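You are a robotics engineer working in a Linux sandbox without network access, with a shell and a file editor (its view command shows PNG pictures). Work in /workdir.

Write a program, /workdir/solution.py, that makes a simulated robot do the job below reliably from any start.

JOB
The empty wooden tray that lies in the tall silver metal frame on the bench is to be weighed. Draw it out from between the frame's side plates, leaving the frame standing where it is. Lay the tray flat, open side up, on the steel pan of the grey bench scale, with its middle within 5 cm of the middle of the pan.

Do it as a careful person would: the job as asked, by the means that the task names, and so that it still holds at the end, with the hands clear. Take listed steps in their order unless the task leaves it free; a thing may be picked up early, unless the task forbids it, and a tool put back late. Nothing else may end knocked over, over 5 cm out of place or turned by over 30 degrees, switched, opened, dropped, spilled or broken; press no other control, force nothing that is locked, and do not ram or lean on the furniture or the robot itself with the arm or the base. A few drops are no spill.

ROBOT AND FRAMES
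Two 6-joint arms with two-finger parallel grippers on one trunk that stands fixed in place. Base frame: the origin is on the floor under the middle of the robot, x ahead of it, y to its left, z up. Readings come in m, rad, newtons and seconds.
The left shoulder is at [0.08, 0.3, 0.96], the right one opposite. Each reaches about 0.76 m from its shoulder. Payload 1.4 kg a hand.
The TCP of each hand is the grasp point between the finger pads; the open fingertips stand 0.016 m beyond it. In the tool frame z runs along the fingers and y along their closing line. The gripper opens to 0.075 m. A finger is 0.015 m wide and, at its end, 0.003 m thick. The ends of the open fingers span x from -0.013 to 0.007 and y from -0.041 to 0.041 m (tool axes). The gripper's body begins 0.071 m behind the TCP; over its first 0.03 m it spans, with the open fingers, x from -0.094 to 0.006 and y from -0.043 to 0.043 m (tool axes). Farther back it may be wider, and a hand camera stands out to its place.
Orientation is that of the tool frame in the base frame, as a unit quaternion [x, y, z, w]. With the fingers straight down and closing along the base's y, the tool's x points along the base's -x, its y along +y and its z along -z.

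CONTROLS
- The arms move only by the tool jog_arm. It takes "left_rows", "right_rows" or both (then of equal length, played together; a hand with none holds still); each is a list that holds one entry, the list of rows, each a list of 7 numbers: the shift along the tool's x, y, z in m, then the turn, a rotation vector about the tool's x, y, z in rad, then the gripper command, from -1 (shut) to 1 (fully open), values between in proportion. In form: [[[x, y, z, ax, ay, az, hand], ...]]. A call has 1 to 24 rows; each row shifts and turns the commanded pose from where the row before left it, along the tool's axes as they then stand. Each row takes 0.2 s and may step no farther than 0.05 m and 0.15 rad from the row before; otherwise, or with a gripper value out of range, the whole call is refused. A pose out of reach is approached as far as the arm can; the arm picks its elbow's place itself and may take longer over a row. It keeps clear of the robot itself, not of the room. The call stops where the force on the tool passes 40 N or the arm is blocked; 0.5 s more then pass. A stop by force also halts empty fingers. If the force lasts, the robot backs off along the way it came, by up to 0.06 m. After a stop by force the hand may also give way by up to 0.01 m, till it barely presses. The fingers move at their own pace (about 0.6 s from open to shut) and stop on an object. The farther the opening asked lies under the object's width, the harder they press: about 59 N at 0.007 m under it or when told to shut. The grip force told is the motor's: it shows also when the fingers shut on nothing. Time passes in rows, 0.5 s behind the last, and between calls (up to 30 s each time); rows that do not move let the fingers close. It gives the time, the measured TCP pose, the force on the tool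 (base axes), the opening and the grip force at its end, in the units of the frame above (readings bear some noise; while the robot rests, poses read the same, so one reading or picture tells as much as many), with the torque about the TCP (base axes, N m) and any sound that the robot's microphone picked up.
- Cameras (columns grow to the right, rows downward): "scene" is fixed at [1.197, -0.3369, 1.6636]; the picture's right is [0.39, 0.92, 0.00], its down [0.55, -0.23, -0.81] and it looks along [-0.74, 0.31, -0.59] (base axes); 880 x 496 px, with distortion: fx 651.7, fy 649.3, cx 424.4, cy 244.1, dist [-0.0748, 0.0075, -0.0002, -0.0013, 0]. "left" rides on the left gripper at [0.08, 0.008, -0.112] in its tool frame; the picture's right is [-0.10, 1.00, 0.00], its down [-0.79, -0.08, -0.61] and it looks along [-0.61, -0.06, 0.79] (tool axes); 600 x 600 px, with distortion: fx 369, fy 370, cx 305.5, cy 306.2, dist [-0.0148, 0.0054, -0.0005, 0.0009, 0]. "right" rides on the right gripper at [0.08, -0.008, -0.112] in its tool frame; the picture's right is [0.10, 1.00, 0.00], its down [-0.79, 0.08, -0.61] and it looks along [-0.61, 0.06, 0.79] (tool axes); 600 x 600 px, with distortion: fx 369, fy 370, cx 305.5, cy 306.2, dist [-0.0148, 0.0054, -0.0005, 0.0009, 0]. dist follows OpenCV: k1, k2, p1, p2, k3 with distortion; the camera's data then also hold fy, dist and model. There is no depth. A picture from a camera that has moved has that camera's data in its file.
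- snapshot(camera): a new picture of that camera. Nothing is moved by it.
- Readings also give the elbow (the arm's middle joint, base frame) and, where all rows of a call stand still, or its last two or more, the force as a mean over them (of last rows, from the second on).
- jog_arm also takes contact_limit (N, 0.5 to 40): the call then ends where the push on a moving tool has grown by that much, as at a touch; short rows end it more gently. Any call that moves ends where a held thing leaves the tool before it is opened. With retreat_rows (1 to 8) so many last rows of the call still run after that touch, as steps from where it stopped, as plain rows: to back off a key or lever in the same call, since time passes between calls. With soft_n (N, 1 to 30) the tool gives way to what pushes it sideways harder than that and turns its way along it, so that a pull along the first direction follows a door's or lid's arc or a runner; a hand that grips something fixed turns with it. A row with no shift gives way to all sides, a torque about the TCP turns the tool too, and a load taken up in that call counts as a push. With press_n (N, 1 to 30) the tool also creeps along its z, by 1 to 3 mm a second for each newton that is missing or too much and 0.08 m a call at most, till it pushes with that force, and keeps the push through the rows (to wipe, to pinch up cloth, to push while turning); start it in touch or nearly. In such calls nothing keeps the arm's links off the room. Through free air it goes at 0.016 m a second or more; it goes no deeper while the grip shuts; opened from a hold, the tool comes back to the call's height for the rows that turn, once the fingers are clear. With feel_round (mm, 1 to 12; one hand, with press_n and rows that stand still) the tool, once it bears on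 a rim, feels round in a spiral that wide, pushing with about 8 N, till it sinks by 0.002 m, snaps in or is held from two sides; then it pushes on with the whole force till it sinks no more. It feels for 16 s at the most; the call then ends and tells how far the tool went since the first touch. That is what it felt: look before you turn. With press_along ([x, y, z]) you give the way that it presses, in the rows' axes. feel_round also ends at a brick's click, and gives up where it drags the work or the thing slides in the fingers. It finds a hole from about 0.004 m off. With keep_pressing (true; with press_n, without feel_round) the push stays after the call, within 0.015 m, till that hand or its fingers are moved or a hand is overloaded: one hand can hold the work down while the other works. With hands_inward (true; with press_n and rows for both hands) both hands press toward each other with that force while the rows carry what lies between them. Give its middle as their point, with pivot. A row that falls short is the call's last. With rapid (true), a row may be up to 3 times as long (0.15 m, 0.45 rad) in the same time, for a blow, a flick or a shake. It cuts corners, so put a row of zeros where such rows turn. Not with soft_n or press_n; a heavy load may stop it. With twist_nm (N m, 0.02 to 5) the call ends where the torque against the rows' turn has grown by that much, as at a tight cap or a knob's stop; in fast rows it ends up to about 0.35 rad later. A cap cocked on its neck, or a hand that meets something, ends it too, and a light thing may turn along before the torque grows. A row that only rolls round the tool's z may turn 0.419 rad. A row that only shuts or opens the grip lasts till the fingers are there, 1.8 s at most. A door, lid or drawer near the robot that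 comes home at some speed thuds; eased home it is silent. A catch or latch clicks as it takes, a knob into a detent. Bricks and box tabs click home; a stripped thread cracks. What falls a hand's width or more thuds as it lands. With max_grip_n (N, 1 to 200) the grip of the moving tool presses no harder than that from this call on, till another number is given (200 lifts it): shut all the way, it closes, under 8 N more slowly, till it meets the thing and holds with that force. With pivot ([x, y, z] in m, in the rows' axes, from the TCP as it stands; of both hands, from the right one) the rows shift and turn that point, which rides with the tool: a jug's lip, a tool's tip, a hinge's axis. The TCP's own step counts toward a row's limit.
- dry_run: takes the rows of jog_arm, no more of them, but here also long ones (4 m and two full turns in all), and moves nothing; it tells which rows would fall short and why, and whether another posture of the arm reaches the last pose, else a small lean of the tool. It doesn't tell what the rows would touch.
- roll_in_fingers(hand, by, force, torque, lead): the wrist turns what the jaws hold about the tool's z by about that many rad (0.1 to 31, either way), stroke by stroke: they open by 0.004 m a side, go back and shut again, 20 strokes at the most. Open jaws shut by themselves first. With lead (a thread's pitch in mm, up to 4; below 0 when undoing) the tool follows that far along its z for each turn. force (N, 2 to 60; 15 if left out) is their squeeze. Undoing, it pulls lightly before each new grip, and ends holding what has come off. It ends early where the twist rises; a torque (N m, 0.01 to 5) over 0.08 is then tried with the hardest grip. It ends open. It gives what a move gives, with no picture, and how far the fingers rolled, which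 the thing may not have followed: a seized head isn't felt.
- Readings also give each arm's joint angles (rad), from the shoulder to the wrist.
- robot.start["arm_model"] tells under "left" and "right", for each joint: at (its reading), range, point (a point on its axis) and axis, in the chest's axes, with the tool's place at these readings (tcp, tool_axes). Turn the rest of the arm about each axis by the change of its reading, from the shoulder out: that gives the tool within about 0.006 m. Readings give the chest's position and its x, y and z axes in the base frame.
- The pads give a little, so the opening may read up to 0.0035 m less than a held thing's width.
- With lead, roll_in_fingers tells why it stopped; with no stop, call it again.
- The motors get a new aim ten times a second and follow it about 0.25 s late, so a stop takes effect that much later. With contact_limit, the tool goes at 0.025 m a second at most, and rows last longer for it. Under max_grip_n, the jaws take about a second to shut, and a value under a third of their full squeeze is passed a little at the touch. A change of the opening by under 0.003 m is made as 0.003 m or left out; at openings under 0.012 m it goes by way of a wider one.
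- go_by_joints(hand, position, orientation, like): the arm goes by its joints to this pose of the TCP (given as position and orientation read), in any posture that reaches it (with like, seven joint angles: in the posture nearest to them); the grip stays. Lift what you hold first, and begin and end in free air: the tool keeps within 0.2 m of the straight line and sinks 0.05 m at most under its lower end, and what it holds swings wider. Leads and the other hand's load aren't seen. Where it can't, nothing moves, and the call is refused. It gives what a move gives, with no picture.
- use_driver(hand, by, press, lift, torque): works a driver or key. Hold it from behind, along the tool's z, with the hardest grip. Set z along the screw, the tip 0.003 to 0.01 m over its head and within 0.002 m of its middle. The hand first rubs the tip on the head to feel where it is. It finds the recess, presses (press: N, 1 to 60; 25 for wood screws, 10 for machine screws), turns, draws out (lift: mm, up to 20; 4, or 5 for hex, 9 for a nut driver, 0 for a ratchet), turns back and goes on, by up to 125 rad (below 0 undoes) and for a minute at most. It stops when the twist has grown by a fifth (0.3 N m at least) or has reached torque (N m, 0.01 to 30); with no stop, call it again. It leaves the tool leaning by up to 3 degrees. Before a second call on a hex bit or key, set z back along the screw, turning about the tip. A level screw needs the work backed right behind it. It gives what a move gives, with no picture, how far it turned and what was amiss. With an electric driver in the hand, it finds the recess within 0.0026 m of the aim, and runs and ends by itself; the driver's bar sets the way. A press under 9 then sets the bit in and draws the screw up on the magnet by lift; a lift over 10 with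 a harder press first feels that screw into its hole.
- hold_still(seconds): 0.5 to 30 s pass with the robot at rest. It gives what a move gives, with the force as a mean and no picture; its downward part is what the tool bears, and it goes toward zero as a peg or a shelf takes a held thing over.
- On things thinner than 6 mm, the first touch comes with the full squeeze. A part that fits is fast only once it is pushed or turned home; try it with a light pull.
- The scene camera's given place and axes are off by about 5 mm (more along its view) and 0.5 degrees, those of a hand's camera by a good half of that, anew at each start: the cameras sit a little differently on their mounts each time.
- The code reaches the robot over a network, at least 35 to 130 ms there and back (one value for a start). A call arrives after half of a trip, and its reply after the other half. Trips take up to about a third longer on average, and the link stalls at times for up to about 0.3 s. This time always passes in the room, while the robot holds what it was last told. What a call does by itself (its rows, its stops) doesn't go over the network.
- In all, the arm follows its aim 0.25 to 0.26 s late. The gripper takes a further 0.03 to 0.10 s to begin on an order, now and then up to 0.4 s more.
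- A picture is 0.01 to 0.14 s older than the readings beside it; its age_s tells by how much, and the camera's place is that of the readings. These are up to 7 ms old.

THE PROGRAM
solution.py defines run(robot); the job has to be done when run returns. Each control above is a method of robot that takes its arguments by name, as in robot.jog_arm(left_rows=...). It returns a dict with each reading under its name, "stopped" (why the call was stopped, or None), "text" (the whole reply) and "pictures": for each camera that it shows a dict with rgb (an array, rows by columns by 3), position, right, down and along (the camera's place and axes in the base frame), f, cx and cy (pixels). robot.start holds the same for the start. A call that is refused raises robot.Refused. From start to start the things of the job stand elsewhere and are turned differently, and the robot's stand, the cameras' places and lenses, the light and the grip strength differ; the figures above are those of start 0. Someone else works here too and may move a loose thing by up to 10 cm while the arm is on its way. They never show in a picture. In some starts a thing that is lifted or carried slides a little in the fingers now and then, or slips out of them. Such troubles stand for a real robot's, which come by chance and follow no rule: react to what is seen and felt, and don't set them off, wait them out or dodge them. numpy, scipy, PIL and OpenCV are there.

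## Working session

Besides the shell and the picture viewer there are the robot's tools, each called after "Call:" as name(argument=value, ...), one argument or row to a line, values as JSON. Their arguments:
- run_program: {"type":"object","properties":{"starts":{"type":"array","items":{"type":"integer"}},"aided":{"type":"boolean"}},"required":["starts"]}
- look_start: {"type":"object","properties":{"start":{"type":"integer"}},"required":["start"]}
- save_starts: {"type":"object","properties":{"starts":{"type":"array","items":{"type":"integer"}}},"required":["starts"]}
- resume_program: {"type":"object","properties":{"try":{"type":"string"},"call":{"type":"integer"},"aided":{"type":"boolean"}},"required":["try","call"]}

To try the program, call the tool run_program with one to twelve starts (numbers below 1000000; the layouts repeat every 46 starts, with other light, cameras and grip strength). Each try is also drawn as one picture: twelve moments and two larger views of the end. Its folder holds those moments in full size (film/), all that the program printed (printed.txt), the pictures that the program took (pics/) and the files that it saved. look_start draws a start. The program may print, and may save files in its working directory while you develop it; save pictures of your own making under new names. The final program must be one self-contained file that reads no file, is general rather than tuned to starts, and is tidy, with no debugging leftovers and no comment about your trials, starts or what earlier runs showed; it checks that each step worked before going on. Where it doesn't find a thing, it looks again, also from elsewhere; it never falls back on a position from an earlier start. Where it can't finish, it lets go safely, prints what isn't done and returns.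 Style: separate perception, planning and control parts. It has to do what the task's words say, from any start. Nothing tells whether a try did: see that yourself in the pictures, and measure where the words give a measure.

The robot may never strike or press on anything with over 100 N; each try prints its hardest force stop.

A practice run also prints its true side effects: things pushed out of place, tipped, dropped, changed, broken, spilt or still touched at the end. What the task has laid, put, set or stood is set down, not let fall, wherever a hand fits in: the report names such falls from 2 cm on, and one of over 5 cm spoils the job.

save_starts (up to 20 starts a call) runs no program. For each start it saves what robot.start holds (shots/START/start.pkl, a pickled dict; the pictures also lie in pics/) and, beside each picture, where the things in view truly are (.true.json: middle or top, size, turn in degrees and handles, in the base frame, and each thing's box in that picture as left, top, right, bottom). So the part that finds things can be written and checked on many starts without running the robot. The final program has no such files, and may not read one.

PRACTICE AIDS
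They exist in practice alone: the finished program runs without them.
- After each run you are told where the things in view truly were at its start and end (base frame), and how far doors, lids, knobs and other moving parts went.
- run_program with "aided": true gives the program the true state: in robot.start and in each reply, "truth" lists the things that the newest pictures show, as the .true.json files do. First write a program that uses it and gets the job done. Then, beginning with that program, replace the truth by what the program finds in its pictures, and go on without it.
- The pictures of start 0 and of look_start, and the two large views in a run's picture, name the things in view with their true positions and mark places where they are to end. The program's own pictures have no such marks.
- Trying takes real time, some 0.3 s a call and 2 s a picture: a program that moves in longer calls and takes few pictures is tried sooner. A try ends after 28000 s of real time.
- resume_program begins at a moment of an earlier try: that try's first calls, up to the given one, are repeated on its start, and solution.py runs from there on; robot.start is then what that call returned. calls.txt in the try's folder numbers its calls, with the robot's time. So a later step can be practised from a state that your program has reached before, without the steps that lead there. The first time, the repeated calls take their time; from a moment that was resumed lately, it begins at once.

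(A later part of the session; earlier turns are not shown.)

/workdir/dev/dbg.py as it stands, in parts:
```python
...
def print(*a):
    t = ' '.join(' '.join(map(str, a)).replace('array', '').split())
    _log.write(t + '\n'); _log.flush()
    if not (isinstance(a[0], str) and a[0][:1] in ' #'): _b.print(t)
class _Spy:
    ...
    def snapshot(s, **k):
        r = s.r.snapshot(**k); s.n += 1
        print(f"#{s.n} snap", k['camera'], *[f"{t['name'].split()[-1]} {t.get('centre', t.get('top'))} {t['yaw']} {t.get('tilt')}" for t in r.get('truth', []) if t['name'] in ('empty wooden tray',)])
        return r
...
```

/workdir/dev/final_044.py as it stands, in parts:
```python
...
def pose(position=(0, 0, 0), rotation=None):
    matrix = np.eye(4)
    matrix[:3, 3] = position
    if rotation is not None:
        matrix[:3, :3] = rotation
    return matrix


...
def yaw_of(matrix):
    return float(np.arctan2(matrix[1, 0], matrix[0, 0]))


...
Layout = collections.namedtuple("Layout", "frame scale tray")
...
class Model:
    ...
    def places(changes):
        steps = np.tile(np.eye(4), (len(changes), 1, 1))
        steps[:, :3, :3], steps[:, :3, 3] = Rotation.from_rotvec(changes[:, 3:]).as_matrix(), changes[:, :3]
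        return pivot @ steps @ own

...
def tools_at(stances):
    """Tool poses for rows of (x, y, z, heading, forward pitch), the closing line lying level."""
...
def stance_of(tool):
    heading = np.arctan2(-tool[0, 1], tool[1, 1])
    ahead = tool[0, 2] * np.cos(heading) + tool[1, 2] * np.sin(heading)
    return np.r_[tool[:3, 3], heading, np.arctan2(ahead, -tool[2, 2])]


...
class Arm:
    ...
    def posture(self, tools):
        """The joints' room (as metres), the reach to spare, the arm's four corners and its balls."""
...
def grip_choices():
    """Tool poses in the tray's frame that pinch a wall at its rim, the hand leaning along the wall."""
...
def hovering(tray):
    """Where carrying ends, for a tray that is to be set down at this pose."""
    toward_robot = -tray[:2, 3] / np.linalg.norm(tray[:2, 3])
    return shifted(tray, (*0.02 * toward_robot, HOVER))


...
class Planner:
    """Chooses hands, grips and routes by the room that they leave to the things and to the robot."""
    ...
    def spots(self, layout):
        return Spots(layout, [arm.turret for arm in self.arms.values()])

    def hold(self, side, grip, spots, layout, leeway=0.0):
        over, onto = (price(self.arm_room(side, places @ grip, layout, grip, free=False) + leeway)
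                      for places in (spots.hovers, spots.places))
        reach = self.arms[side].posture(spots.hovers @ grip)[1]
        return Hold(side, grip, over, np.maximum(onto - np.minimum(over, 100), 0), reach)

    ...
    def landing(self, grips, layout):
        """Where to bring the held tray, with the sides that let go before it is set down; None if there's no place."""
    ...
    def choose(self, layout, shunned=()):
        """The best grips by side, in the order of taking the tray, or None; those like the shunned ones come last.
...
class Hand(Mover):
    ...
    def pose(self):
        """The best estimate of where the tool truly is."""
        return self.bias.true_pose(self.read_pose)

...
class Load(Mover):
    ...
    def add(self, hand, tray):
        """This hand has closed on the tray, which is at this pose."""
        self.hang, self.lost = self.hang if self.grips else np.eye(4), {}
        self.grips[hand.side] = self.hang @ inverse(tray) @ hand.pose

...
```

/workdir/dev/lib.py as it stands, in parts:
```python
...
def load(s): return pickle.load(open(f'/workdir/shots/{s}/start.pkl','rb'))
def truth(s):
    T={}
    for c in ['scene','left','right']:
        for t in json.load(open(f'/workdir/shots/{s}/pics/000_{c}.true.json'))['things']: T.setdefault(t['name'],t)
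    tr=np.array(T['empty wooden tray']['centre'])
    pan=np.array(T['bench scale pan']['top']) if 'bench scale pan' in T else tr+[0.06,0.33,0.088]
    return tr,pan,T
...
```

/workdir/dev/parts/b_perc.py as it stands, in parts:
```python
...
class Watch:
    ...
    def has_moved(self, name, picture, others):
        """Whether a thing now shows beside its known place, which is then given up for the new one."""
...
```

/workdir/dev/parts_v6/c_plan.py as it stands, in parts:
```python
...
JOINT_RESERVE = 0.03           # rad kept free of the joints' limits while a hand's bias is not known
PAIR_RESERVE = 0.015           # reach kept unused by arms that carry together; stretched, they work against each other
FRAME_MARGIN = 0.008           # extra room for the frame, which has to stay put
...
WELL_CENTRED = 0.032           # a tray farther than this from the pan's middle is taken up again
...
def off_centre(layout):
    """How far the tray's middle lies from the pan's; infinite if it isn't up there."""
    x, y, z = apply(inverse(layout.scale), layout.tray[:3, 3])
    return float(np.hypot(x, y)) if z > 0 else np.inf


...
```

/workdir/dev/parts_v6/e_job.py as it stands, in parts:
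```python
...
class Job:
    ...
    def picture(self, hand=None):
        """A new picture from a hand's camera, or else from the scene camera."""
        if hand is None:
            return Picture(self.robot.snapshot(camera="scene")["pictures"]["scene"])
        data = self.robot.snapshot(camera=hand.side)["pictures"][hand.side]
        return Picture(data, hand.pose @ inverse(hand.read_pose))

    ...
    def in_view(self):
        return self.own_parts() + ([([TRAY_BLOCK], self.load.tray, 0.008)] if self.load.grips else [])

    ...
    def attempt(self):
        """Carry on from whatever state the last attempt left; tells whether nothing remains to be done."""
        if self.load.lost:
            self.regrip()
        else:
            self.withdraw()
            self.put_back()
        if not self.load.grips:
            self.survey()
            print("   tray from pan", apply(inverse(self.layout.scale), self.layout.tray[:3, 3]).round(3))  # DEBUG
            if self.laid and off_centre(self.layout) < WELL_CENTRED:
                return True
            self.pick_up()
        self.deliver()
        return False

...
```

View /workdir/runs/050_start483/film.png

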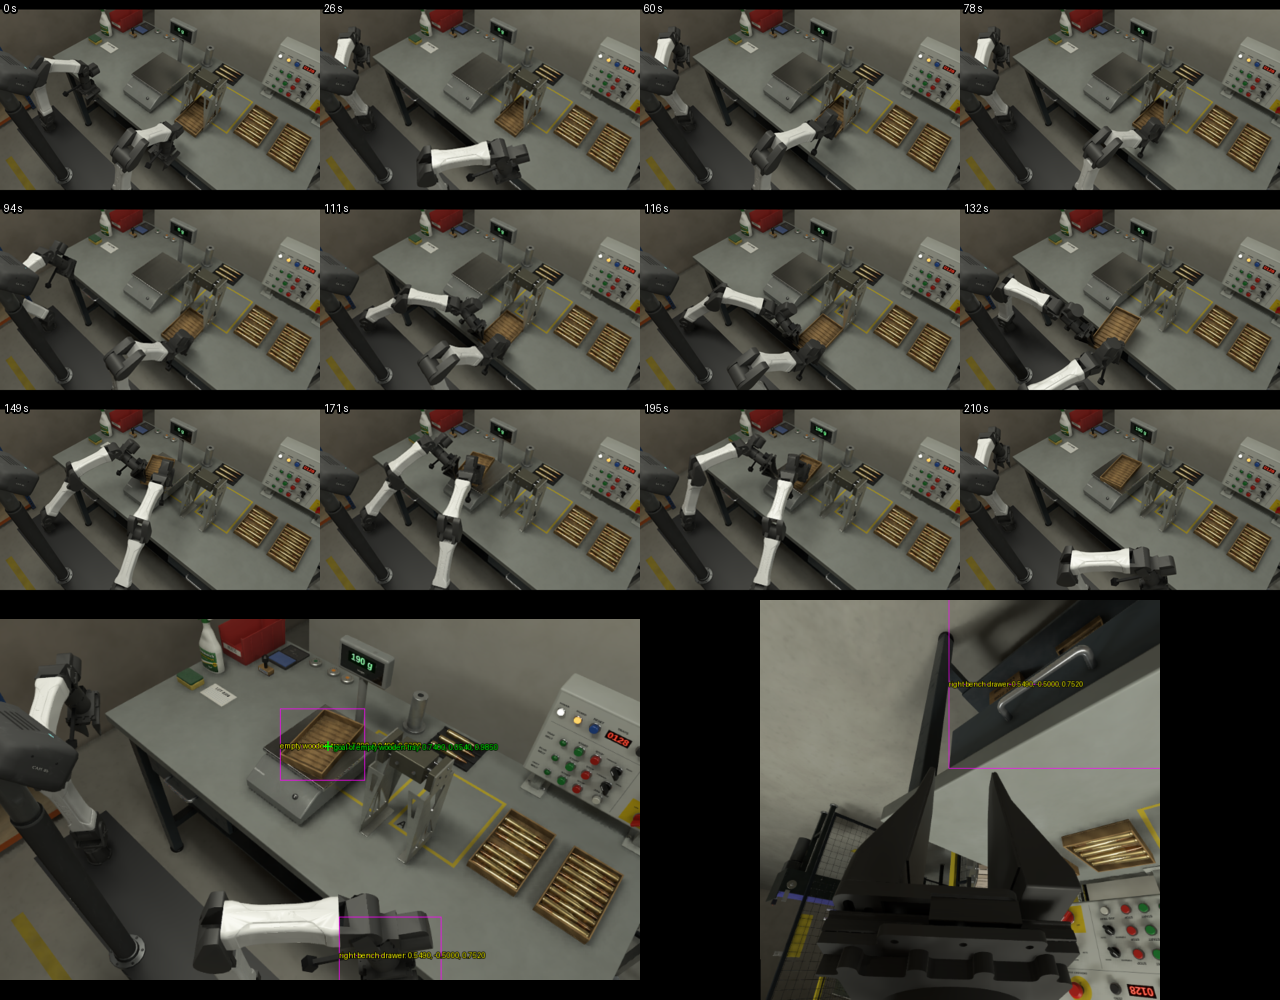

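```bash
cd /workdir; cat runs/050_start483/calls.txt | cut -c1-60 | tr '\n' ';' | sed 's/ s jog_arm/j/g; s/ s snapshot/S/g'; echo; ls runs/050_start483/pics | grep png | tr '\n' ' '
```

```text
1 15.2j;2 17.8j;3 19.0j;4 20.2j;5 21.5j;6 22.9j;7 24.2j;8 25.2j;9 26.4j;10 27.7j;11 27.8S;12 55.9j;13 57.1j;14 58.3j;15 59.6j;16 59.7S;17 68.0S;18 70.2j;19 71.1j;20 71.2S;21 73.5j;22 74.3j;23 74.4S;24 76.9j;25 78.3j;26 78.5S;27 82.7j;28 82.9S;29 87.3j;30 87.4S;31 91.2j;32 92.0j;33 93.9j;34 95.7j;35 97.5j;36 99.4j;37 99.5S;38 101.8j;39 102.9j;40 103.0S;41 104.9j;42 106.3j;43 106.4S;44 107.8j;45 107.9S;46 110.2j;47 111.5j;48 111.6S;49 116.0j;50 116.1S;51 120.4j;52 120.5S;53 124.4j;54 125.2j;55 126.7j;56 132.0j;57 132.1S;58 138.4j;59 138.5S;60 142.7j;61 142.9S;62 148.7j;63 148.8S;64 152.5j;65 153.4j;66 157.5j;67 158.6j;68 159.7j;69 161.1j;70 161.2S;71 165.2j;72 166.1j;73 166.9j;74 170.6j;75 171.5j;76 172.4j;77 173.6j;78 173.7S;79 177.7j;80 178.9j;81 180.1j;82 181.1j;83 182.2j;84 183.4j;85 184.6j;86 185.7j;87 186.9j;88 188.3j;89 190.0j;90 191.6j;91 192.7j;92 194.9j;93 197.2j;94 198.6j;95 201.2j;96 203.5j;97 204.9j;98 207.6j;99 210.0j;100 210.1S;
000_left.png 000_right.png 000_scene.png 014_scene.png 020_scene.png 021_right.png 025_right.png 029_right.png 032_scene.png 034_scene.png 036_scene.png 045_left.png 048_left.png 052_left.png 054_left.png 058_scene.png 060_scene.png 062_scene.png 068_scene.png 070_scene.png 072_scene.png 074_scene.png 082_scene.png 091_scene.png 116_scene.png 
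```

```bash
cd /workdir; cat > solution.py <<'EOF'
def run(robot):
    r = robot.start
    print({k: r.get(k) for k in ('time', 'left_position', 'left_orientation', 'left_opening', 'left_force', 'left_joint angles', 'right_position', 'right_orientation', 'right_opening', 'right_force', 'right_joint angles', 'stopped')})
    r = robot.snapshot(camera='scene')
    print([t for t in r['truth'] if t['name'] == 'empty wooden tray'])
EOF
```

```text
(no output)
```

Call:
resume_program(
  try="050_start483",
  call=72,
  aided=true,
)

```text
start 483: the program ran to its end; ended at 166 s after 1 calls; force stops 1, the hardest at 40 N; side effects: empty tray is still touched; picture: runs/051_start483/film.png
truly, at the start (base frame, m): empty wooden tray middle [0.68, -0.276, 0.897], turned -90.0 degrees; bench scale pan top [0.74, 0.054, 0.985], turned -90.0 degrees; left bench drawer middle [0.549, 0.4, 0.752], slid to 0.0 (shut 0.0, open 0.36); right bench drawer middle [0.549, -0.5, 0.752], slid to 0.0 (shut 0.0, open 0.36); bench scale tare button middle [0.546, -0.006, 0.944], slid to -0.0 (shut 0.0, open 0.002); metal frame middle [0.68, -0.276, 1.045], turned -90.0 degrees
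truly, at the end (base frame, m): empty wooden tray middle [0.667, 0.065, 1.06], turned -70.0 degrees; bench scale pan top [0.74, 0.054, 0.985], turned -90.0 degrees; bench scale middle [0.72, 0.054, 1.06], turned -90.0 degrees; metal frame middle [0.68, -0.276, 1.045], turned -90.0 degrees
truly, parts that move: left bench drawer slides from 0 (shut) to 360 (open) mm: 0 at the start, 0 to 0 on the way, 0 at the end; right bench drawer slides from 0 (shut) to 360 (open) mm: 0 at the start, 0 to 0 on the way, 0 at the end; bench scale tare button slides from 0 (shut) to 2 (open) mm: -0 at the start, -0 to -0 on the way, -0 at the end
{'time': 166.1, 'left_position': [0.5368, 0.0728, 1.0876], 'left_orientation': [0.517, 0.737, -0.257, 0.351], 'left_opening': 0.0335, 'left_force': [1.6, -0.7, -0.3], 'left_joint angles': [0.283, 0.831, 0.0, 0.356, 1.328, 0.873, -0.705], 'right_position': [0.5995, -0.0269, 1.0928], 'right_orientation': [-0.111, 0.861, 0.119, 0.481], 'right_opening': 0.0035, 'right_force': [7.5, 3.2, 1.3], 'right_joint angles': [0.482, 0.663, 0.0, 0.805, 0.639, 1.665, 0.171], 'stopped': None}
[{'name': 'empty wooden tray', 'centre': [0.667, 0.065, 1.06], 'size': [0.146, 0.25, 0.027], 'yaw': -70.0, 'tilt': 4, 'foot_top_z': [1.038, 1.083]}]
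```

Call:
resume_program(
  try="050_start483",
  call=73,
  aided=true,
)

```text
start 483: the program ran to its end; ended at 167 s after 1 calls; force stops 0; side effects: empty tray is still touched; picture: runs/052_start483/film.png
truly, at the start (base frame, m): empty wooden tray middle [0.68, -0.276, 0.897], turned -90.0 degrees; bench scale pan top [0.74, 0.054, 0.985], turned -90.0 degrees; left bench drawer middle [0.549, 0.4, 0.752], slid to 0.0 (shut 0.0, open 0.36); right bench drawer middle [0.549, -0.5, 0.752], slid to 0.0 (shut 0.0, open 0.36); bench scale tare button middle [0.546, -0.006, 0.944], slid to -0.0 (shut 0.0, open 0.002); metal frame middle [0.68, -0.276, 1.045], turned -90.0 degrees
truly, at the end (base frame, m): empty wooden tray middle [0.667, 0.065, 1.06], turned -70.0 degrees; bench scale pan top [0.74, 0.054, 0.985], turned -90.0 degrees; bench scale tare button middle [0.546, -0.006, 0.944], slid to -0.0 (shut 0.0, open 0.002); bench scale middle [0.72, 0.054, 1.06], turned -90.0 degrees; metal frame middle [0.68, -0.276, 1.045], turned -90.0 degrees
truly, parts that move: left bench drawer slides from 0 (shut) to 360 (open) mm: 0 at the start, 0 to 0 on the way, 0 at the end; right bench drawer slides from 0 (shut) to 360 (open) mm: 0 at the start, 0 to 0 on the way, 0 at the end; bench scale tare button slides from 0 (shut) to 2 (open) mm: -0 at the start, -0 to -0 on the way, -0 at the end
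{'time': 166.9, 'left_position': [0.5362, 0.0727, 1.0858], 'left_orientation': [0.516, 0.738, -0.258, 0.349], 'left_opening': 0.0335, 'left_force': [4.1, -1.2, 0.7], 'left_joint angles': [0.284, 0.822, 0.0, 0.379, 1.319, 0.873, -0.705], 'right_position': [0.5995, -0.027, 1.0927], 'right_orientation': [-0.111, 0.861, 0.119, 0.481], 'right_opening': 0.0035, 'right_force': [7.4, 3.2, 1.2], 'right_joint angles': [0.482, 0.663, 0.0, 0.805, 0.639, 1.667, 0.171], 'stopped': None}
[{'name': 'empty wooden tray', 'centre': [0.667, 0.065, 1.06], 'size': [0.146, 0.25, 0.027], 'yaw': -70.0, 'tilt': 4, 'foot_top_z': [1.038, 1.082]}]
```

```bash
cd /workdir; cp dev/final_044.py solution.py; cmp solution.py runs/050_start483/solution.py && echo restored
```

```text
restored
```

```bash
cd /workdir; cat > solution.py <<'EOF'
def run(robot):
    r = robot.start
    print({k: r.get(k) for k in ('time', 'left_position', 'left_orientation', 'left_opening', 'left_force', 'left_joint angles', 'right_position', 'right_orientation', 'right_opening', 'right_force', 'right_joint angles', 'stopped')})
    r = robot.snapshot(camera='scene')
    print([t for t in r['truth'] if t['name'] == 'empty wooden tray'])
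EOF
```

```text
(no output)
```

Call:
resume_program(
  try="050_start483",
  call=64,
  aided=true,
)

```text
start 483: the program ran to its end; ended at 153 s after 1 calls; force stops 0; side effects: empty tray is still touched; empty tray doesn't lie flat; picture: runs/053_start483/film.png
truly, at the start (base frame, m): empty wooden tray middle [0.68, -0.276, 0.897], turned -90.0 degrees; bench scale pan top [0.74, 0.054, 0.985], turned -90.0 degrees; left bench drawer middle [0.549, 0.4, 0.752], slid to 0.0 (shut 0.0, open 0.36); right bench drawer middle [0.549, -0.5, 0.752], slid to 0.0 (shut 0.0, open 0.36); bench scale tare button middle [0.546, -0.006, 0.944], slid to -0.0 (shut 0.0, open 0.002); metal frame middle [0.68, -0.276, 1.045], turned -90.0 degrees
truly, at the end (base frame, m): empty wooden tray middle [0.693, 0.048, 1.013], turned -62.0 degrees; bench scale middle [0.72, 0.054, 1.06], turned -90.0 degrees; metal frame middle [0.68, -0.276, 1.045], turned -90.0 degrees
truly, parts that move: left bench drawer slides from 0 (shut) to 360 (open) mm: 0 at the start, 0 to 0 on the way, 0 at the end; right bench drawer slides from 0 (shut) to 360 (open) mm: 0 at the start, 0 to 0 on the way, 0 at the end; bench scale tare button slides from 0 (shut) to 2 (open) mm: -0 at the start, -0 to -0 on the way, -0 at the end
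{'time': 152.5, 'left_position': [0.5672, 0.0369, 1.0492], 'left_orientation': [0.46, 0.778, -0.246, 0.352], 'left_opening': 0.0054, 'left_force': [-5.9, 0.8, -4.8], 'left_joint angles': [0.347, 0.939, 0.0, 0.335, 1.157, 0.984, -0.497], 'right_position': [0.6555, -0.0489, 1.0967], 'right_orientation': [-0.179, 0.829, 0.158, 0.506], 'right_opening': 0.0035, 'right_force': [-15.5, -5.9, -5.7], 'right_joint angles': [0.361, 0.929, 0.0, 0.37, 0.73, 1.431, 0.023], 'stopped': None}
[{'name': 'empty wooden tray', 'centre': [0.693, 0.048, 1.013], 'size': [0.146, 0.25, 0.027], 'yaw': -62.0, 'tilt': 6, 'foot_top_z': [0.985, 1.041]}]
```

Call:
resume_program(
  try="050_start483",
  call=65,
  aided=true,
)

```text
start 483: the program ran to its end; ended at 154 s after 1 calls; force stops 1, the hardest at 40 N; side effects: empty tray is still touched; picture: runs/054_start483/film.png
truly, at the start (base frame, m): empty wooden tray middle [0.68, -0.276, 0.897], turned -90.0 degrees; bench scale pan top [0.74, 0.054, 0.985], turned -90.0 degrees; left bench drawer middle [0.549, 0.4, 0.752], slid to 0.0 (shut 0.0, open 0.36); right bench drawer middle [0.549, -0.5, 0.752], slid to 0.0 (shut 0.0, open 0.36); bench scale tare button middle [0.546, -0.006, 0.944], slid to -0.0 (shut 0.0, open 0.002); metal frame middle [0.68, -0.276, 1.045], turned -90.0 degrees
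truly, at the end (base frame, m): empty wooden tray middle [0.695, 0.049, 1.012], turned -62.0 degrees; bench scale tare button middle [0.546, -0.006, 0.944], slid to -0.0 (shut 0.0, open 0.002); bench scale middle [0.72, 0.054, 1.06], turned -90.0 degrees; metal frame middle [0.68, -0.276, 1.045], turned -90.0 degrees
truly, parts that move: left bench drawer slides from 0 (shut) to 360 (open) mm: 0 at the start, 0 to 0 on the way, 0 at the end; right bench drawer slides from 0 (shut) to 360 (open) mm: 0 at the start, 0 to 0 on the way, 0 at the end; bench scale tare button slides from 0 (shut) to 2 (open) mm: -0 at the start, -0 to -0 on the way, -0 at the end
{'time': 153.4, 'left_position': [0.5688, 0.036, 1.0477], 'left_orientation': [0.461, 0.777, -0.244, 0.352], 'left_opening': 0.0054, 'left_force': [-3.6, 1.5, -2.1], 'left_joint angles': [0.349, 0.946, 0.0, 0.333, 1.154, 0.986, -0.499], 'right_position': [0.6555, -0.0483, 1.0601], 'right_orientation': [-0.178, 0.849, 0.155, 0.472], 'right_opening': 0.0035, 'right_force': [10.4, 2.7, 2.1], 'right_joint angles': [0.361, 0.951, 0.0, 0.426, 0.731, 1.431, 0.03], 'stopped': 'stopped in row 2 (right hand): the force on the tool passed its limit at 40 N (the readings are from after the stop); the commanded pose is now the measured one'}
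[{'name': 'empty wooden tray', 'centre': [0.695, 0.049, 1.012], 'size': [0.146, 0.25, 0.027], 'yaw': -62.0, 'tilt': 6, 'foot_top_z': [0.985, 1.04]}]
```

```bash
cd /workdir; cp dev/final_044.py solution.py; cmp solution.py runs/050_start483/solution.py && echo restored
```

```text
restored
```

```bash
cd /workdir/dev; cat > t22.py <<'EOF'
import sys,glob
import lib as L, numpy as np
np.set_printoptions(precision=3,suppress=True,linewidth=170)
g={}; exec(open('final_044.py').read(),g); globals().update({k:v for k,v in g.items() if k[0]!='_'})
seen=set()
for s in range(34):
    tr,pan,_=L.truth(s); key=tuple((tr[:2]/0.02).round())
    if tr[0]<0.6 or key in seen: continue
    seen.add(key); out=f'{s} pan {pan[:2]}'
    for res in (0.015,0.03):
        g['PAIR_RESERVE']=res; P=Planner(L.load(s))
        lay=Layout(pose([*tr[:2],.88]),pose(pan),pose(tr+[0,0,.0005]))
        G=P.choose(lay)
        if G is None: out+=' | NONE'; continue
        down,leaving=P.landing(G,lay)
        out+=f' | n{len(G)} off {(down[:2,3]-pan[:2])} reach {[round(float(P.arms[k].posture((hovering(down)@v)[None])[1][0]),3) for k,v in G.items()]} {leaving}'
        if leaving:
            G={k:v for k,v in G.items() if k not in leaving}; down,_=P.landing(G,lay); out+=f' then {down[:2,3]-pan[:2]}'
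    print(out,flush=True)
EOF
timeout 560 python3 t22.py
```

```text
1 pan [0.69  0.089] | n2 off [-0.023 -0.002] reach [0.022, 0.015] [] | n2 off [-0.021 -0.008] reach [0.036, 0.037] []
7 pan [0.674 0.2  ] | n2 off [-0.062 -0.044] reach [0.018, 0.058] ['right'] then [-0.008  0.   ] | n2 off [-0.075 -0.022] reach [0.033, 0.058] ['right'] then [-0.008  0.   ]
9 pan [0.735 0.2  ] | n2 off [-0.088 -0.06 ] reach [0.024, 0.057] ['right'] then [-0.008  0.   ] | n2 off [-0.112 -0.077] reach [0.031, 0.05] ['right'] then [-0.008  0.   ]
15 pan [0.665 0.15 ] | n2 off [-0.02  -0.009] reach [0.018, 0.031] [] | n2 off [-0.04  -0.024] reach [0.035, 0.074] ['right'] then [-0.008  0.   ]
16 pan [0.69  0.296] | n2 off [-0.124 -0.11 ] reach [0.162, 0.018] ['right'] then [-0.008  0.   ] | n2 off [-0.153 -0.068] reach [0.032, 0.128] ['right'] then [-0.008  0.   ]
23 pan [0.74  0.054] | n1 off [-0.021 -0.007] reach [0.014] [] | n1 off [-0.021 -0.007] reach [0.014] []
24 pan [0.725 0.15 ] | n2 off [-0.066 -0.039] reach [0.015, 0.022] ['right'] then [-0.008  0.   ] | n2 off [-0.066 -0.039] reach [0.03, 0.047] ['right'] then [-0.008  0.   ]
32 pan [0.718 0.3  ] | n2 off [-0.19  -0.083] reach [0.186, 0.017] ['right'] then [-0.008  0.   ] | n2 off [-0.19  -0.083] reach [0.177, 0.032] ['right'] then [-0.008  0.   ]
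```

```bash
cd /workdir/dev; cp -r parts parts_v7; python3 - <<'EOF'
p='parts/c_plan.py'; s=open(p).read()
s=s.replace("PAIR_RESERVE = 0.015           #","PAIR_RESERVE = 0.03            #"); open(p,'w').write(s)
p='parts/e_job.py'; s=open(p).read()
s=s.replace('''            if self.laid and off_centre(self.layout) < WELL_CENTRED:
                return True
''','''            if self.laid and off_centre(self.layout) < WELL_CENTRED:
                return not self.watch.has_moved("tray", self.picture(), self.in_view())
'''); open(p,'w').write(s)
EOF
./mk.sh; diff <(cat parts_v7/*.py) <(cat parts/*.py)
cat > pf.py <<'EOF'
import re,sys,glob,numpy as np
for d in sorted(sum([glob.glob(f'/workdir/runs/{a}_*') for a in sys.argv[1:]],[])):
    F=[];sag=[];tilt=[]
    for l in open(d+'/dbg.txt'):
        f=re.findall(r' F \[([^]]*)\] o ([\d.]+)',l)
        if len(f)==2 and all(float(o)<0.01 for _,o in f): F.append(max(np.linalg.norm(np.array(v.split(),float)) for v,_ in f))
        if l.startswith('load'):
            a=[np.array(v.split(),float) for v in re.findall(r'\[([^]]*)\]',l)]; sag.append(a[0][2]-a[2][2]); tilt.append(np.hypot(*a[1][:2]))
    pl=[l.strip() for l in open(d+'/dbg.txt') if l.startswith('landing')]
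    last=[l.strip() for l in open(d+'/dbg.txt') if l.startswith('tray from pan')][-1]
    print(d.split('/')[-1],'pairF %.0f'%max(F or [0]),'sag %.0f'%(1e3*min(sag)),'tilt %.1f'%max(tilt),pl[0][8:30],len(pl),last[13:])
EOF
python3 pf.py 041 042
```

```text
1728 ../solution.py
680c680
< PAIR_RESERVE = 0.015           # reach kept unused by arms that carry together; stretched, they work against each other
---
> PAIR_RESERVE = 0.03            # reach kept unused by arms that carry together; stretched, they work against each other
1614c1614
<                 return True
---
>                 return not self.watch.has_moved("tray", self.picture(), self.in_view())
041_start103 pairF 15 sag 0 tilt 6.6 [0.536 0.198 0.998] 0. 3  [-0.01 0.007 0.013]
041_start93 pairF 14 sag -4 tilt 2.8 [0.667 0.08 0.998] 0.3 1  [-0.016 -0.007 0.013]
042_start101 pairF 18 sag -6 tilt 2.2 [0.644 0.15 0.998] 0.3 2  [ 0.004 -0.013 0.013]
042_start115 pairF 14 sag -14 tilt 11.2 [0.689 0.064 0.998] 0. 4  [ 0.001 -0.004 0.013]
042_start119 pairF 15 sag -2 tilt 3.0 [0.675 0.089 0.998] 0. 1  [-0.009 -0.024 0.013]
042_start122 pairF 0 sag -2 tilt 6.4 [0.52 0.085 0.998] 0.3 2  [0.012 0.017 0.013]
042_start67 pairF 14 sag -5 tilt 4.6 [0.467 0.246 0.998] 0. 2  [ 0.006 -0. 0.013]
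042_start75 pairF 14 sag -2 tilt 8.7 [0.475 0.247 0.998] 0. 5  [ 0.012 -0.002 0.013]
042_start79 pairF 11 sag -3 tilt 1.9 [0.435 0.29 0.998] 0.0 2  [0.019 0.003 0.013]
042_start92 pairF 16 sag -11 tilt 4.6 [0.434 0.293 0.998] 0. 3  [ 0.021 -0. 0.013]
042_start94 pairF 12 sag -6 tilt 2.1 [0.528 0.242 0.998] 0. 2  [0.022 0.003 0.013]
042_start97 pairF 11 sag -9 tilt 2.1 [0.56 0.03 0.998] 0.17 2  [-0.005 -0.004 0.013]
```

Call:
run_program(
  starts=[483,81,47,61,89,70],
)

```text
start 483: the program ran to its end; ended at 181 s after 84 calls; force stops 6, the hardest at 40 N; side effects: empty tray is still touched; picture: runs/055_start483/film.png
truly, at the start (base frame, m): empty wooden tray middle [0.68, -0.276, 0.897], turned -90.0 degrees; bench scale pan top [0.74, 0.054, 0.985], turned -90.0 degrees; left bench drawer middle [0.549, 0.4, 0.752], slid to 0.0 (shut 0.0, open 0.36); right bench drawer middle [0.549, -0.5, 0.752], slid to 0.0 (shut 0.0, open 0.36); bench scale tare button middle [0.546, -0.006, 0.944], slid to -0.0 (shut 0.0, open 0.002); metal frame middle [0.68, -0.276, 1.045], turned -90.0 degrees
truly, at the end (base frame, m): empty wooden tray middle [0.718, 0.047, 0.998], turned -82.0 degrees; bench scale tare button middle [0.546, -0.006, 0.944], slid to -0.0 (shut 0.0, open 0.002); bench scale middle [0.72, 0.054, 1.06], turned -90.0 degrees; metal frame middle [0.68, -0.276, 1.045], turned -90.0 degrees
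truly, parts that move: left bench drawer slides from 0 (shut) to 360 (open) mm: 0 at the start, 0 to 0 on the way, 0 at the end; right bench drawer slides from 0 (shut) to 360 (open) mm: 0 at the start, 0 to 0 on the way, 0 at the end; bench scale tare button slides from 0 (shut) to 2 (open) mm: -0 at the start, -0 to -0 on the way, -0 at the end
Setback: a move stopped in row 2 (right hand): the force on the tool passed its limit at 40 N (the readings are from after the stop); the commanded pose is now the measured one.
Setback: a move stopped in row 3 (right hand): the force on the tool passed its limit at 40 N (the readings are from after the stop); the commanded pose is now the measured one.
Setback: a move stopped in row 3 (right hand): the force on the tool passed its limit at 40 N (the readings are from after the stop); the commanded pose is now the measured one.
Setback: a move stopped in row 3 (right hand): the force on the tool passed its limit at 40 N (the readings are from after the stop); the commanded pose is now the measured one.
Setback: a move stopped in row 3 (right hand): the force on the tool passed its limit at 40 N (the readings are from after the stop); the commanded pose is now the measured one.
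Not done: the tray is not known to lie on the pan (a move stopped in row 2 (right hand): the force on the tool passed its limit at 40 N (the readings are from after the stop); the commanded pose is now the measured one).

start 81: the program ran to its end; ended at 168 s after 61 calls; force stops 0; side effects: none; picture: runs/055_start81/film.png
truly, at the start (base frame, m): empty wooden tray middle [0.68, -0.27, 0.897], turned -90.0 degrees; bench scale pan top [0.74, 0.06, 0.985], turned -90.0 degrees; right bench drawer middle [0.549, -0.4, 0.752], slid to 0.0 (shut 0.0, open 0.36); left bench drawer middle [0.549, 0.5, 0.752], slid to 0.0 (shut 0.0, open 0.36); bench scale tare button middle [0.546, 0.0, 0.944], slid to -0.0 (shut 0.0, open 0.002); metal frame middle [0.68, -0.27, 1.045], turned -90.0 degrees
truly, at the end (base frame, m): empty wooden tray middle [0.719, 0.067, 0.998], turned -81.0 degrees; bench scale pan top [0.74, 0.06, 0.985], turned -90.0 degrees; left bench drawer middle [0.549, 0.5, 0.752], slid to 0.0 (shut 0.0, open 0.36)
truly, parts that move: right bench drawer slides from 0 (shut) to 360 (open) mm: 0 at the start, 0 to 0 on the way, 0 at the end; left bench drawer slides from 0 (shut) to 360 (open) mm: 0 at the start, 0 to 0 on the way, 0 at the end; bench scale tare button slides from 0 (shut) to 2 (open) mm: -0 at the start, -0 to -0 on the way, -0 at the end
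Done: the tray lies on the pan.

start 47: the program ran to its end; ended at 208 s after 82 calls; force stops 0; side effects: none; picture: runs/055_start47/film.png
truly, at the start (base frame, m): empty wooden tray middle [0.63, -0.241, 0.897], turned -90.0 degrees; bench scale pan top [0.69, 0.089, 0.985], turned -90.0 degrees; right bench drawer middle [0.499, -0.45, 0.752], slid to 0.0 (shut 0.0, open 0.36); left bench drawer middle [0.499, 0.45, 0.752], slid to 0.0 (shut 0.0, open 0.36); metal frame middle [0.63, -0.241, 1.045], turned -90.0 degrees; bench scale middle [0.67, 0.089, 1.06], turned -90.0 degrees
truly, at the end (base frame, m): empty wooden tray middle [0.669, 0.104, 0.998], turned -70.0 degrees; bench scale pan top [0.69, 0.089, 0.985], turned -90.0 degrees; right bench drawer middle [0.499, -0.45, 0.752], slid to 0.0 (shut 0.0, open 0.36)
truly, parts that move: right bench drawer slides from 0 (shut) to 360 (open) mm: 0 at the start, 0 to 0 on the way, 0 at the end; left bench drawer slides from 0 (shut) to 360 (open) mm: 0 at the start, 0 to 0 on the way, 0 at the end
Done: the tray lies on the pan.

start 61: the program ran to its end; ended at 208 s after 88 calls; force stops 0; side effects: none; picture: runs/055_start61/film.png
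truly, at the start (base frame, m): empty wooden tray middle [0.605, -0.18, 0.897], turned -90.0 degrees; bench scale pan top [0.665, 0.15, 0.985], turned -90.0 degrees; right bench drawer middle [0.599, -0.35, 0.752], slid to 0.0 (shut 0.0, open 0.36); brass cartridge middle [0.667, -0.46, 0.893], turned 3.0 degrees; brass cartridge middle [0.689, -0.46, 0.893], turned 3.0 degrees; metal frame middle [0.605, -0.18, 1.045], turned -90.0 degrees; brass cartridge middle [0.71, -0.46, 0.893], turned 3.0 degrees; brass cartridge middle [0.732, -0.46, 0.893], turned 3.0 degrees; bench scale middle [0.645, 0.15, 1.06], turned -90.0 degrees; brass cartridge middle [0.753, -0.46, 0.893], turned 3.0 degrees; left bench drawer middle [0.599, 0.55, 0.752], slid to 0.0 (shut 0.0, open 0.36); part-filled wooden tray middle [0.775, -0.46, 0.893], turned -90.0 degrees; brass cartridge middle [0.797, -0.46, 0.893], turned 3.0 degrees; brass cartridge middle [0.689, -0.66, 0.893], turned 3.0 degrees
truly, at the end (base frame, m): empty wooden tray middle [0.654, 0.136, 0.998], turned -90.0 degrees; bench scale pan top [0.665, 0.15, 0.985], turned -90.0 degrees
truly, parts that move: right bench drawer slides from 0 (shut) to 360 (open) mm: 0 at the start, 0 to 0 on the way, 0 at the end; left bench drawer slides from 0 (shut) to 360 (open) mm: 0 at the start, 0 to 0 on the way, 0 at the end; bench scale tare button slides from 0 (shut) to 2 (open) mm: -0 at the start, -0 to -0 on the way, -0 at the end
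Done: the tray lies on the pan.

start 89: the program ran to its end; ended at 222 s after 105 calls; force stops 0; side effects: none; picture: runs/055_start89/film.png
truly, at the start (base frame, m): empty wooden tray middle [0.63, -0.301, 0.897], turned -90.0 degrees; bench scale pan top [0.69, 0.029, 0.985], turned -90.0 degrees; left bench drawer middle [0.499, 0.35, 0.752], slid to 0.0 (shut 0.0, open 0.36); bench scale tare button middle [0.496, -0.031, 0.944], slid to -0.0 (shut 0.0, open 0.002); right bench drawer middle [0.499, -0.55, 0.752], slid to 0.0 (shut 0.0, open 0.36); metal frame middle [0.63, -0.301, 1.045], turned -90.0 degrees
truly, at the end (base frame, m): empty wooden tray middle [0.678, 0.037, 0.998], turned -89.0 degrees; bench scale pan top [0.69, 0.029, 0.985], turned -90.0 degrees; right bench drawer middle [0.499, -0.55, 0.752], slid to 0.0 (shut 0.0, open 0.36); metal frame middle [0.63, -0.301, 1.045], turned -90.0 degrees
truly, parts that move: left bench drawer slides from 0 (shut) to 360 (open) mm: 0 at the start, 0 to 0 on the way, 0 at the end; bench scale tare button slides from 0 (shut) to 2 (open) mm: -0 at the start, -0 to -0 on the way, -0 at the end; right bench drawer slides from 0 (shut) to 360 (open) mm: 0 at the start, 0 to 0 on the way, 0 at the end
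Setback: the right hand slipped off the tray.
Done: the tray lies on the pan.

start 70: the program ran to its end; ended at 215 s after 90 calls; force stops 0; side effects: none; picture: runs/055_start70/film.png
truly, at the start (base frame, m): empty wooden tray middle [0.665, -0.18, 0.897], turned -90.0 degrees; right bench drawer middle [0.499, -0.35, 0.752], slid to 0.0 (shut 0.0, open 0.36); bench scale tare button middle [0.531, 0.09, 0.944], slid to -0.0 (shut 0.0, open 0.002); left bench drawer middle [0.499, 0.55, 0.752], slid to 0.0 (shut 0.0, open 0.36); metal frame middle [0.665, -0.18, 1.045], turned -90.0 degrees; bench scale middle [0.705, 0.15, 1.06], turned -90.0 degrees
truly, at the end (base frame, m): empty wooden tray middle [0.731, 0.144, 0.998], turned -40.0 degrees; right bench drawer middle [0.499, -0.35, 0.752], slid to 0.0 (shut 0.0, open 0.36)
truly, parts that move: right bench drawer slides from 0 (shut) to 360 (open) mm: 0 at the start, 0 to 0 on the way, 0 at the end; bench scale tare button slides from 0 (shut) to 2 (open) mm: -0 at the start, -0 to -0 on the way, -0 at the end; left bench drawer slides from 0 (shut) to 360 (open) mm: 0 at the start, 0 to 0 on the way, 0 at the end
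Done: the tray lies on the pan.
```

```bash
cd /workdir; grep -n -E "^(plan|option)" runs/055_start483/dbg.txt | cut -c1-200; tail -62 runs/055_start483/dbg.txt | sed 's/the force on the tool passed.*//' | cut -c1-215; python3 dev/pf.py 055
```

```text
20:option 6.8 0.7 0.017 [('right', ([-0.1 , -0.07, 0.01, -0. , 0.91])), ('left', ([-0.12, 0.05, 0.01, -1.57, 0.96]))] [-0.078 -0.008 0.013] 0.17
21:plan [('right', ([-0.1 , -0.07 , 0.01 , -0. , 0.908])), ('left', ([-0.122, 0.045, 0.009, -1.571, 0.96 ]))]
#51 t=122.3 l1 [ 0.341 -0.232 0.917 -1.577 0.987] C[ 9 1 3 0 -2 1] F [1 0 1] o 0.0057 60 r1 [ 0.364 -0.353 0.922 -0.021 0.976] C[10 5 13 1 -3 2] F [-2 0 -3] o 0.0035 60
#52 t=123.7 l4 [ 0.341 -0.231 0.949 -1.575 0.984] C[ 8 0 7 0 -2 1] F [ 5 -4 0] o 0.0057 60 r4 [ 0.364 -0.353 0.954 -0.021 0.981] C[ 8 5 17 1 -3 2] F [ 2 -1 -5] o 0.0035 60
#53 t=124.5 l1 [ 0.341 -0.231 0.951 -1.575 0.984] C[ 8 0 8 0 -2 2] F [-1 3 -3] o 0.0057 60 r1 [ 0.365 -0.353 0.957 -0.02 0.979] C[ 8 5 17 0 -3 2] F [ 1 -1 -5] o 0.0035 60
landing [0.695 0.069 0.998] 0.34 0.016
#54 t=129.6 l5 [ 0.28 -0.2 1. -1.496 0.98 ] C[ 7 2 4 -1 -2 2] F [ 3 -5 2] o 0.0057 60 r5 [ 0.315 -0.318 1.006 0.06 0.997] C[ 3 5 13 0 -3 2] F [ 4 1 -6] o 0.0035 60
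load [ 0.415 -0.217 0.982] [ 0.1 -0.7 6.5] aim [ 0.416 -0.216 0.979]
#55 snap scene
sight 0.95 173 [ 0.414 -0.221 0.979] [1.6 3.3 0. ] [-1.2 -4.7 -2.9]
scale moved by [ 0.1 -0. -0.1]
#56 t=134.7 l5 [ 0.285 -0.155 1.051 -1.166 0.998] C[ 6 3 3 0 -1 2] F [ 0 -4 2] o 0.0057 60 r5 [ 0.356 -0.253 1.06 0.382 0.998] C[ 1 6 11 0 -2 2] F [-2 -2 -7] o 0.0035 60
load [ 0.423 -0.128 1.034] [-1.2 -1.1 25.6] aim [ 0.425 -0.128 1.031]
#57 snap scene
sight 0.99 161 [ 0.427 -0.133 1.03 ] [-0.4 3.7 -1. ] [ 3.9 -4.1 -4.3]
scale moved by [ 0.3 -2.9 -0.1]
#58 t=139.7 l10 [ 0.392 0. 1.085 -1.301 0.979] C[7 3 3 0 0 1] F [-8 0 -7] o 0.0057 60 r10 [ 0.445 -0.101 1.096 0.264 0.999] C[ 3 -1 8 -1 -1 1] F [-4 -2 -5] o 0.0035 60
load [0.529 0.012 1.07 ] [-2. -1.5 17.9] aim [0.537 0.004 1.064]
#59 snap scene
sight 0.93 134 [0.531 0.006 1.064] [ 0.5 3.8 -0.7] [ 2.2 -5.9 -5.6]
scale moved by [ 3.8 2.3 -2.5]
#60 t=145.9 l17 [ 0.538 0.053 1.06 -1.27 0.942] C[ 8 3 2 0 -1 1] F [-14 2 -8] o 0.0057 60 r17 [ 0.595 -0.049 1.069 0.29 0.976] C[ 3 1 6 0 -1 1] F [-9 -5 -6] o 0.0035 60
load [0.675 0.067 1.041] [-1.1 0.1 19.4] aim [0.675 0.067 1.038]
#61 snap scene
sight 1.0 139 [0.676 0.063 1.034] [ 0.5 3.7 -0.8] [ 1.1 -4.6 -6.9]
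scale moved by [ 2. 1.7 -1.2]
#62 t=149.7 l4 [ 0.541 0.055 1.063 -1.263 0.942] C[ 5 2 -2 0 0 0] F [-6 1 -3] o 0.0335 0
#63 t=151.2 l5 [ 0.541 0.057 1.088 -1.262 0.94 ] C[ 3 3 18 0 -1 0] F [ 0 0 -1] o 0.0335 0 ["left hand out of reach, approached as far as the arm can: row 4 (row 4: the arm can't take that pose from this posture; sho
#64 t=152.0 l3 [ 0.541 0.057 1.086 -1.26 0.937] C[ 1 4 41 0 -1 0] F [ 1 -1 -1] o 0.0335 0 ["left hand out of reach, approached as far as the arm can: row 1 (row 1: the arm can't take that pose from this posture; sho
landing [0.722 0.066 0.998] 0.17 0.013
#65 t=155.2 r1 [ 0.594 -0.056 1.054 0.259 0.945] C[ 6 7 16 2 -3 0] F [7 4 3] o 0.0035 60
load [0.675 0.06 1.023] [-0.9 2.9 17.9] aim [0.675 0.063 1.032]
#66 t=156.1 r1 [ 0.606 -0.053 1.056 0.252 0.968] C[ 9 3 19 2 -3 0] F [-2 0 -2] o 0.0035 60
load [0.688 0.063 1.028] [-0.4 1.6 17.5] aim [0.692 0.059 1.03 ]
#67 t=156.9 r1 [ 0.615 -0.051 1.061 0.211 0.99 ] C[ 8 5 18 2 -3 -1] F [-10 -6 -7] o 0.0035 60
load [0.701 0.062 1.036] [ 0.1 0.4 15.1] aim [0.7 0.063 1.034]
#68 t=158.1 r3 [ 0.608 -0.041 1.064 0.116 0.996] C[ 7 4 18 3 -3 -1] F [-1 -2 -1] o 0.0035 60
load [0.703 0.065 1.038] [-0.5 -0.1 9.7] aim [0.702 0.065 1.038]
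#69 snap scene
sight 0.94 140 [0.705 0.055 1.025] [-2.2 3.2 0.5] [ 1.8 -9.8 -13. ]
slid [0. 0. 0.01] [-1.7 3.5 0.1]
scale moved by [ 1.1 1.2 -0.7]
#70 t=161.9 r3 [ 0.63 -0.026 1.09 0.107 1.073] C[ 1 2 -7 0 1 0] F [-5 -4 -2] o 0.0035 60
#71 t=163.2 r2 [ 0.63 -0.026 1.052 0.101 0.995] C[ 2 2 24 2 -3 0] F [6 3 0] o 0.0035 60
#72 t=164.4 r3 [ 0.626 -0.028 1.039 0.101 0.969] C[ 5 4 30 3 -5 0] F [12 7 3] o 0.0035 60
#73 t=165.5 r2 [ 0.631 -0.026 1.04 0.101 1.002] C[ 1 2 22 2 -3 0] F [11 7 4] o 0.0035 60
#74 t=166.8 r3 [ 0.631 -0.026 1.037 0.103 1.01 ] C[ 2 2 18 1 -2 0] F [14 7 4] o 0.0035 59
#75 t=168.1 r3 [ 0.631 -0.025 1.034 0.102 1.017] C[ 2 2 14 1 -2 0] F [7 4 2] o 0.0035 60
borne [ 0. 37.9 50.7 50.2 53. 56.2]
#76 t=169.4 r3 [ 0.631 -0.025 1.035 0.099 1.002] C[ 0 0 -6 0 1 0] F [-12 -8 -5] o 0.0035 60
#77 t=171.0 r4 [ 0.63 -0.025 1.035 0.101 1. ] C[ 1 1 -6 0 1 0] F [-8 -5 -3] o 0.0335 0
#78 t=172.5 r5 [ 0.63 -0.024 1.079 0.102 1.053] C[-3 0 -5 -2 4 0] F [-5 -3 -1] o 0.0335 0 ['right hand out of reach, approached as far as the arm can: row 4 (row 4: the arm is stretched; short by 0.01 m and 0.0 rad)
#79 t=174.1 r2 [ 0.628 -0.026 1.029 0.093 0.947] C[0 0 0 0 0 0] F [7 5 2] o 0.0335 0 stopped in row 2 (right hand): 
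Setback: a move stopped in row 2 (right hand): 
#80 t=175.7 r5 [ 0.624 -0.031 1.04 0.092 0.949] C[0 0 0 0 0 0] F [-6 -2 -5] o 0.0335 0 stopped in row 3 (right hand): 
Setback: a move stopped in row 3 (right hand): 
#81 t=177.2 r5 [ 0.624 -0.03 1.036 0.09 0.942] C[0 0 0 0 0 0] F [3 2 0] o 0.0335 0 stopped in row 3 (right hand): 
Setback: a move stopped in row 3 (right hand): 
#82 t=178.4 r5 [ 0.625 -0.03 1.038 0.091 0.951] C[0 0 0 0 0 0] F [9 6 2] o 0.0335 0 stopped in row 3 (right hand): 
Setback: a move stopped in row 3 (right hand): 
#83 t=179.6 r5 [ 0.621 -0.031 1.051 0.092 0.961] C[0 0 0 0 0 0] F [-8 -5 -6] o 0.0335 0 stopped in row 3 (right hand): 
Setback: a move stopped in row 3 (right hand): 
#84 t=180.9 r5 [ 0.62 -0.033 1.038 0.087 0.935] C[0 0 0 0 0 0] F [1 1 0] o 0.0335 0 stopped in row 2 (right hand): 
Not done: the tray is not known to lie on the pan (a move stopped in row 2 (right hand): 
055_start47 pairF 14 sag -1 tilt 2.0 [0.667 0.083 0.998] 0. 1  [-0.023 0.016 0.013]
055_start483 pairF 16 sag -9 tilt 3.0 [0.695 0.069 0.998] 0. 2  [-0.053 -0.332 -0.088]
055_start61 pairF 14 sag -6 tilt 3.9 [0.619 0.15 0.998] 0.1 2  [-0.018 -0.011 0.013]
055_start70 pairF 10 sag -23 tilt 3.7 [0.644 0.097 0.998] 0. 2  [ 0.006 -0.003 0.013]
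055_start81 pairF 0 sag -2 tilt 1.0 [0.722 0.061 0.998] 0. 1  [-0.021 0.004 0.013]
055_start89 pairF 14 sag -8 tilt 2.1 [0.648 0.01 0.998] 0.1 2  [-0.012 0.007 0.013]
```

```bash
cd /workdir/dev; cat > t23.py <<'EOF'
import sys,glob
import lib as L, numpy as np
np.set_printoptions(precision=3,suppress=True,linewidth=170)
g={}; exec(open('final_044.py').read(),g); globals().update({k:v for k,v in g.items() if k[0]!='_'})
P=Planner(L.load(23)); print(P.arms['right'].turret,P.arms['right'].lengths)
for st in ([0.608,-0.041,1.064,0.116,0.996],[0.63,-0.026,1.09,0.107,1.073],[0.631,-0.025,1.035,0.1,1.0],[0.627,-0.025,1.065,0.1,1.0],[0.627,-0.025,1.08,0.1,1.0],[0.61,-0.027,1.08,0.1,1.0]):
    print(st,P.arms['right'].posture(tools_at(st))[1])
for s in (23,9,24,32,1):
    tr,pan,_=L.truth(s); P=Planner(L.load(s))
    lay=Layout(pose([*tr[:2],.88]),pose(pan),pose(tr+[0,0,.0005])); spots=P.spots(lay)
    for side in P.arms:
        res=[]
        for grip in grip_choices():
            h=P.hold(side,grip,spots,lay)
            r=np.minimum(h.reach,P.arms[side].posture(spots.places@grip)[1])
            ok=np.isfinite(spots.costs+h.over+h.onto)&spots.central
            if ok.any():
                k=np.flatnonzero(ok)[r[ok].argmax()]; res.append((round(r[k],3),stance_of(grip).round(2).tolist(),round(yaw_of(spots.places[k]),2),round((spots.costs+h.over+h.onto)[k],2)))
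        res.sort(key=lambda x:-x[0]); print(s,pan[:2],side,*[f'\n     {r[0]} {r[1]} {r[2]} {r[3]}' for r in res[:5:2]])
EOF
python3 t23.py
```

```text
[ 0.06 -0.3   0.96] [0.02  0.264 0.252 0.074]
[0.608, -0.041, 1.064, 0.116, 0.996] [0.017]
[0.63, -0.026, 1.09, 0.107, 1.073] [-0.003]
[0.631, -0.025, 1.035, 0.1, 1.0] [0.008]
[0.627, -0.025, 1.065, 0.1, 1.0] [-0.004]
[0.627, -0.025, 1.08, 0.1, 1.0] [-0.012]
[0.61, -0.027, 1.08, 0.1, 1.0] [0.]
23 [0.74  0.054] left 
     0.051 [-0.1, -0.07, 0.01, -0.0, 0.96] -0.7 1.57 
     0.05 [-0.1, 0.07, 0.01, -0.0, 0.96] 0.0 1.0 
     0.04 [-0.1, 0.07, 0.01, -0.0, 0.91] 0.0 1.0
23 [0.74  0.054] right 
     0.014 [-0.1, 0.07, 0.01, -0.0, 0.96] 0.7 1.71 
     0.014 [0.1, -0.07, 0.01, 3.14, 0.96] -2.44 2.05 
     0.004 [-0.1, -0.07, 0.01, -0.0, 0.91] 0.17 4.06
9 [0.735 0.2  ] left 
     0.084 [-0.1, 0.07, 0.01, -0.0, 0.96] 0.17 1.18 
     0.084 [0.1, -0.07, 0.01, 3.14, 0.96] -2.97 1.74 
     0.073 [-0.1, 0.07, 0.01, -0.0, 0.91] 0.17 1.18
9 [0.735 0.2  ] right
24 [0.725 0.15 ] left 
     0.085 [-0.1, 0.07, 0.01, -0.0, 0.96] 0.0 1.01 
     0.085 [0.1, -0.07, 0.01, 3.14, 0.96] -3.14 1.64 
     0.074 [-0.1, 0.07, 0.01, -0.0, 0.91] 0.0 1.0
24 [0.725 0.15 ] right
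32 [0.718 0.3  ] left 
     0.104 [-0.1, -0.07, 0.01, -0.0, 0.96] -0.35 1.34 
     0.103 [-0.1, 0.07, 0.01, -0.0, 0.96] 0.35 1.34 
     0.093 [-0.1, -0.07, 0.01, -0.0, 0.91] -0.35 1.34
32 [0.718 0.3  ] right
1 [0.69  0.089] left 
     0.098 [-0.1, 0.07, 0.01, -0.0, 0.96] 0.0 1.01 
     0.098 [0.1, -0.07, 0.01, 3.14, 0.96] -3.14 1.63 
     0.087 [-0.1, 0.07, 0.01, -0.0, 0.91] 0.0 1.0
1 [0.69  0.089] right 
     0.037 [-0.1, 0.07, 0.01, -0.0, 0.96] 0.87 1.62 
     0.036 [-0.1, -0.07, 0.01, -0.0, 0.96] 0.35 1.33 
     0.026 [-0.1, 0.07, 0.01, -0.0, 0.91] 0.87 1.61
```

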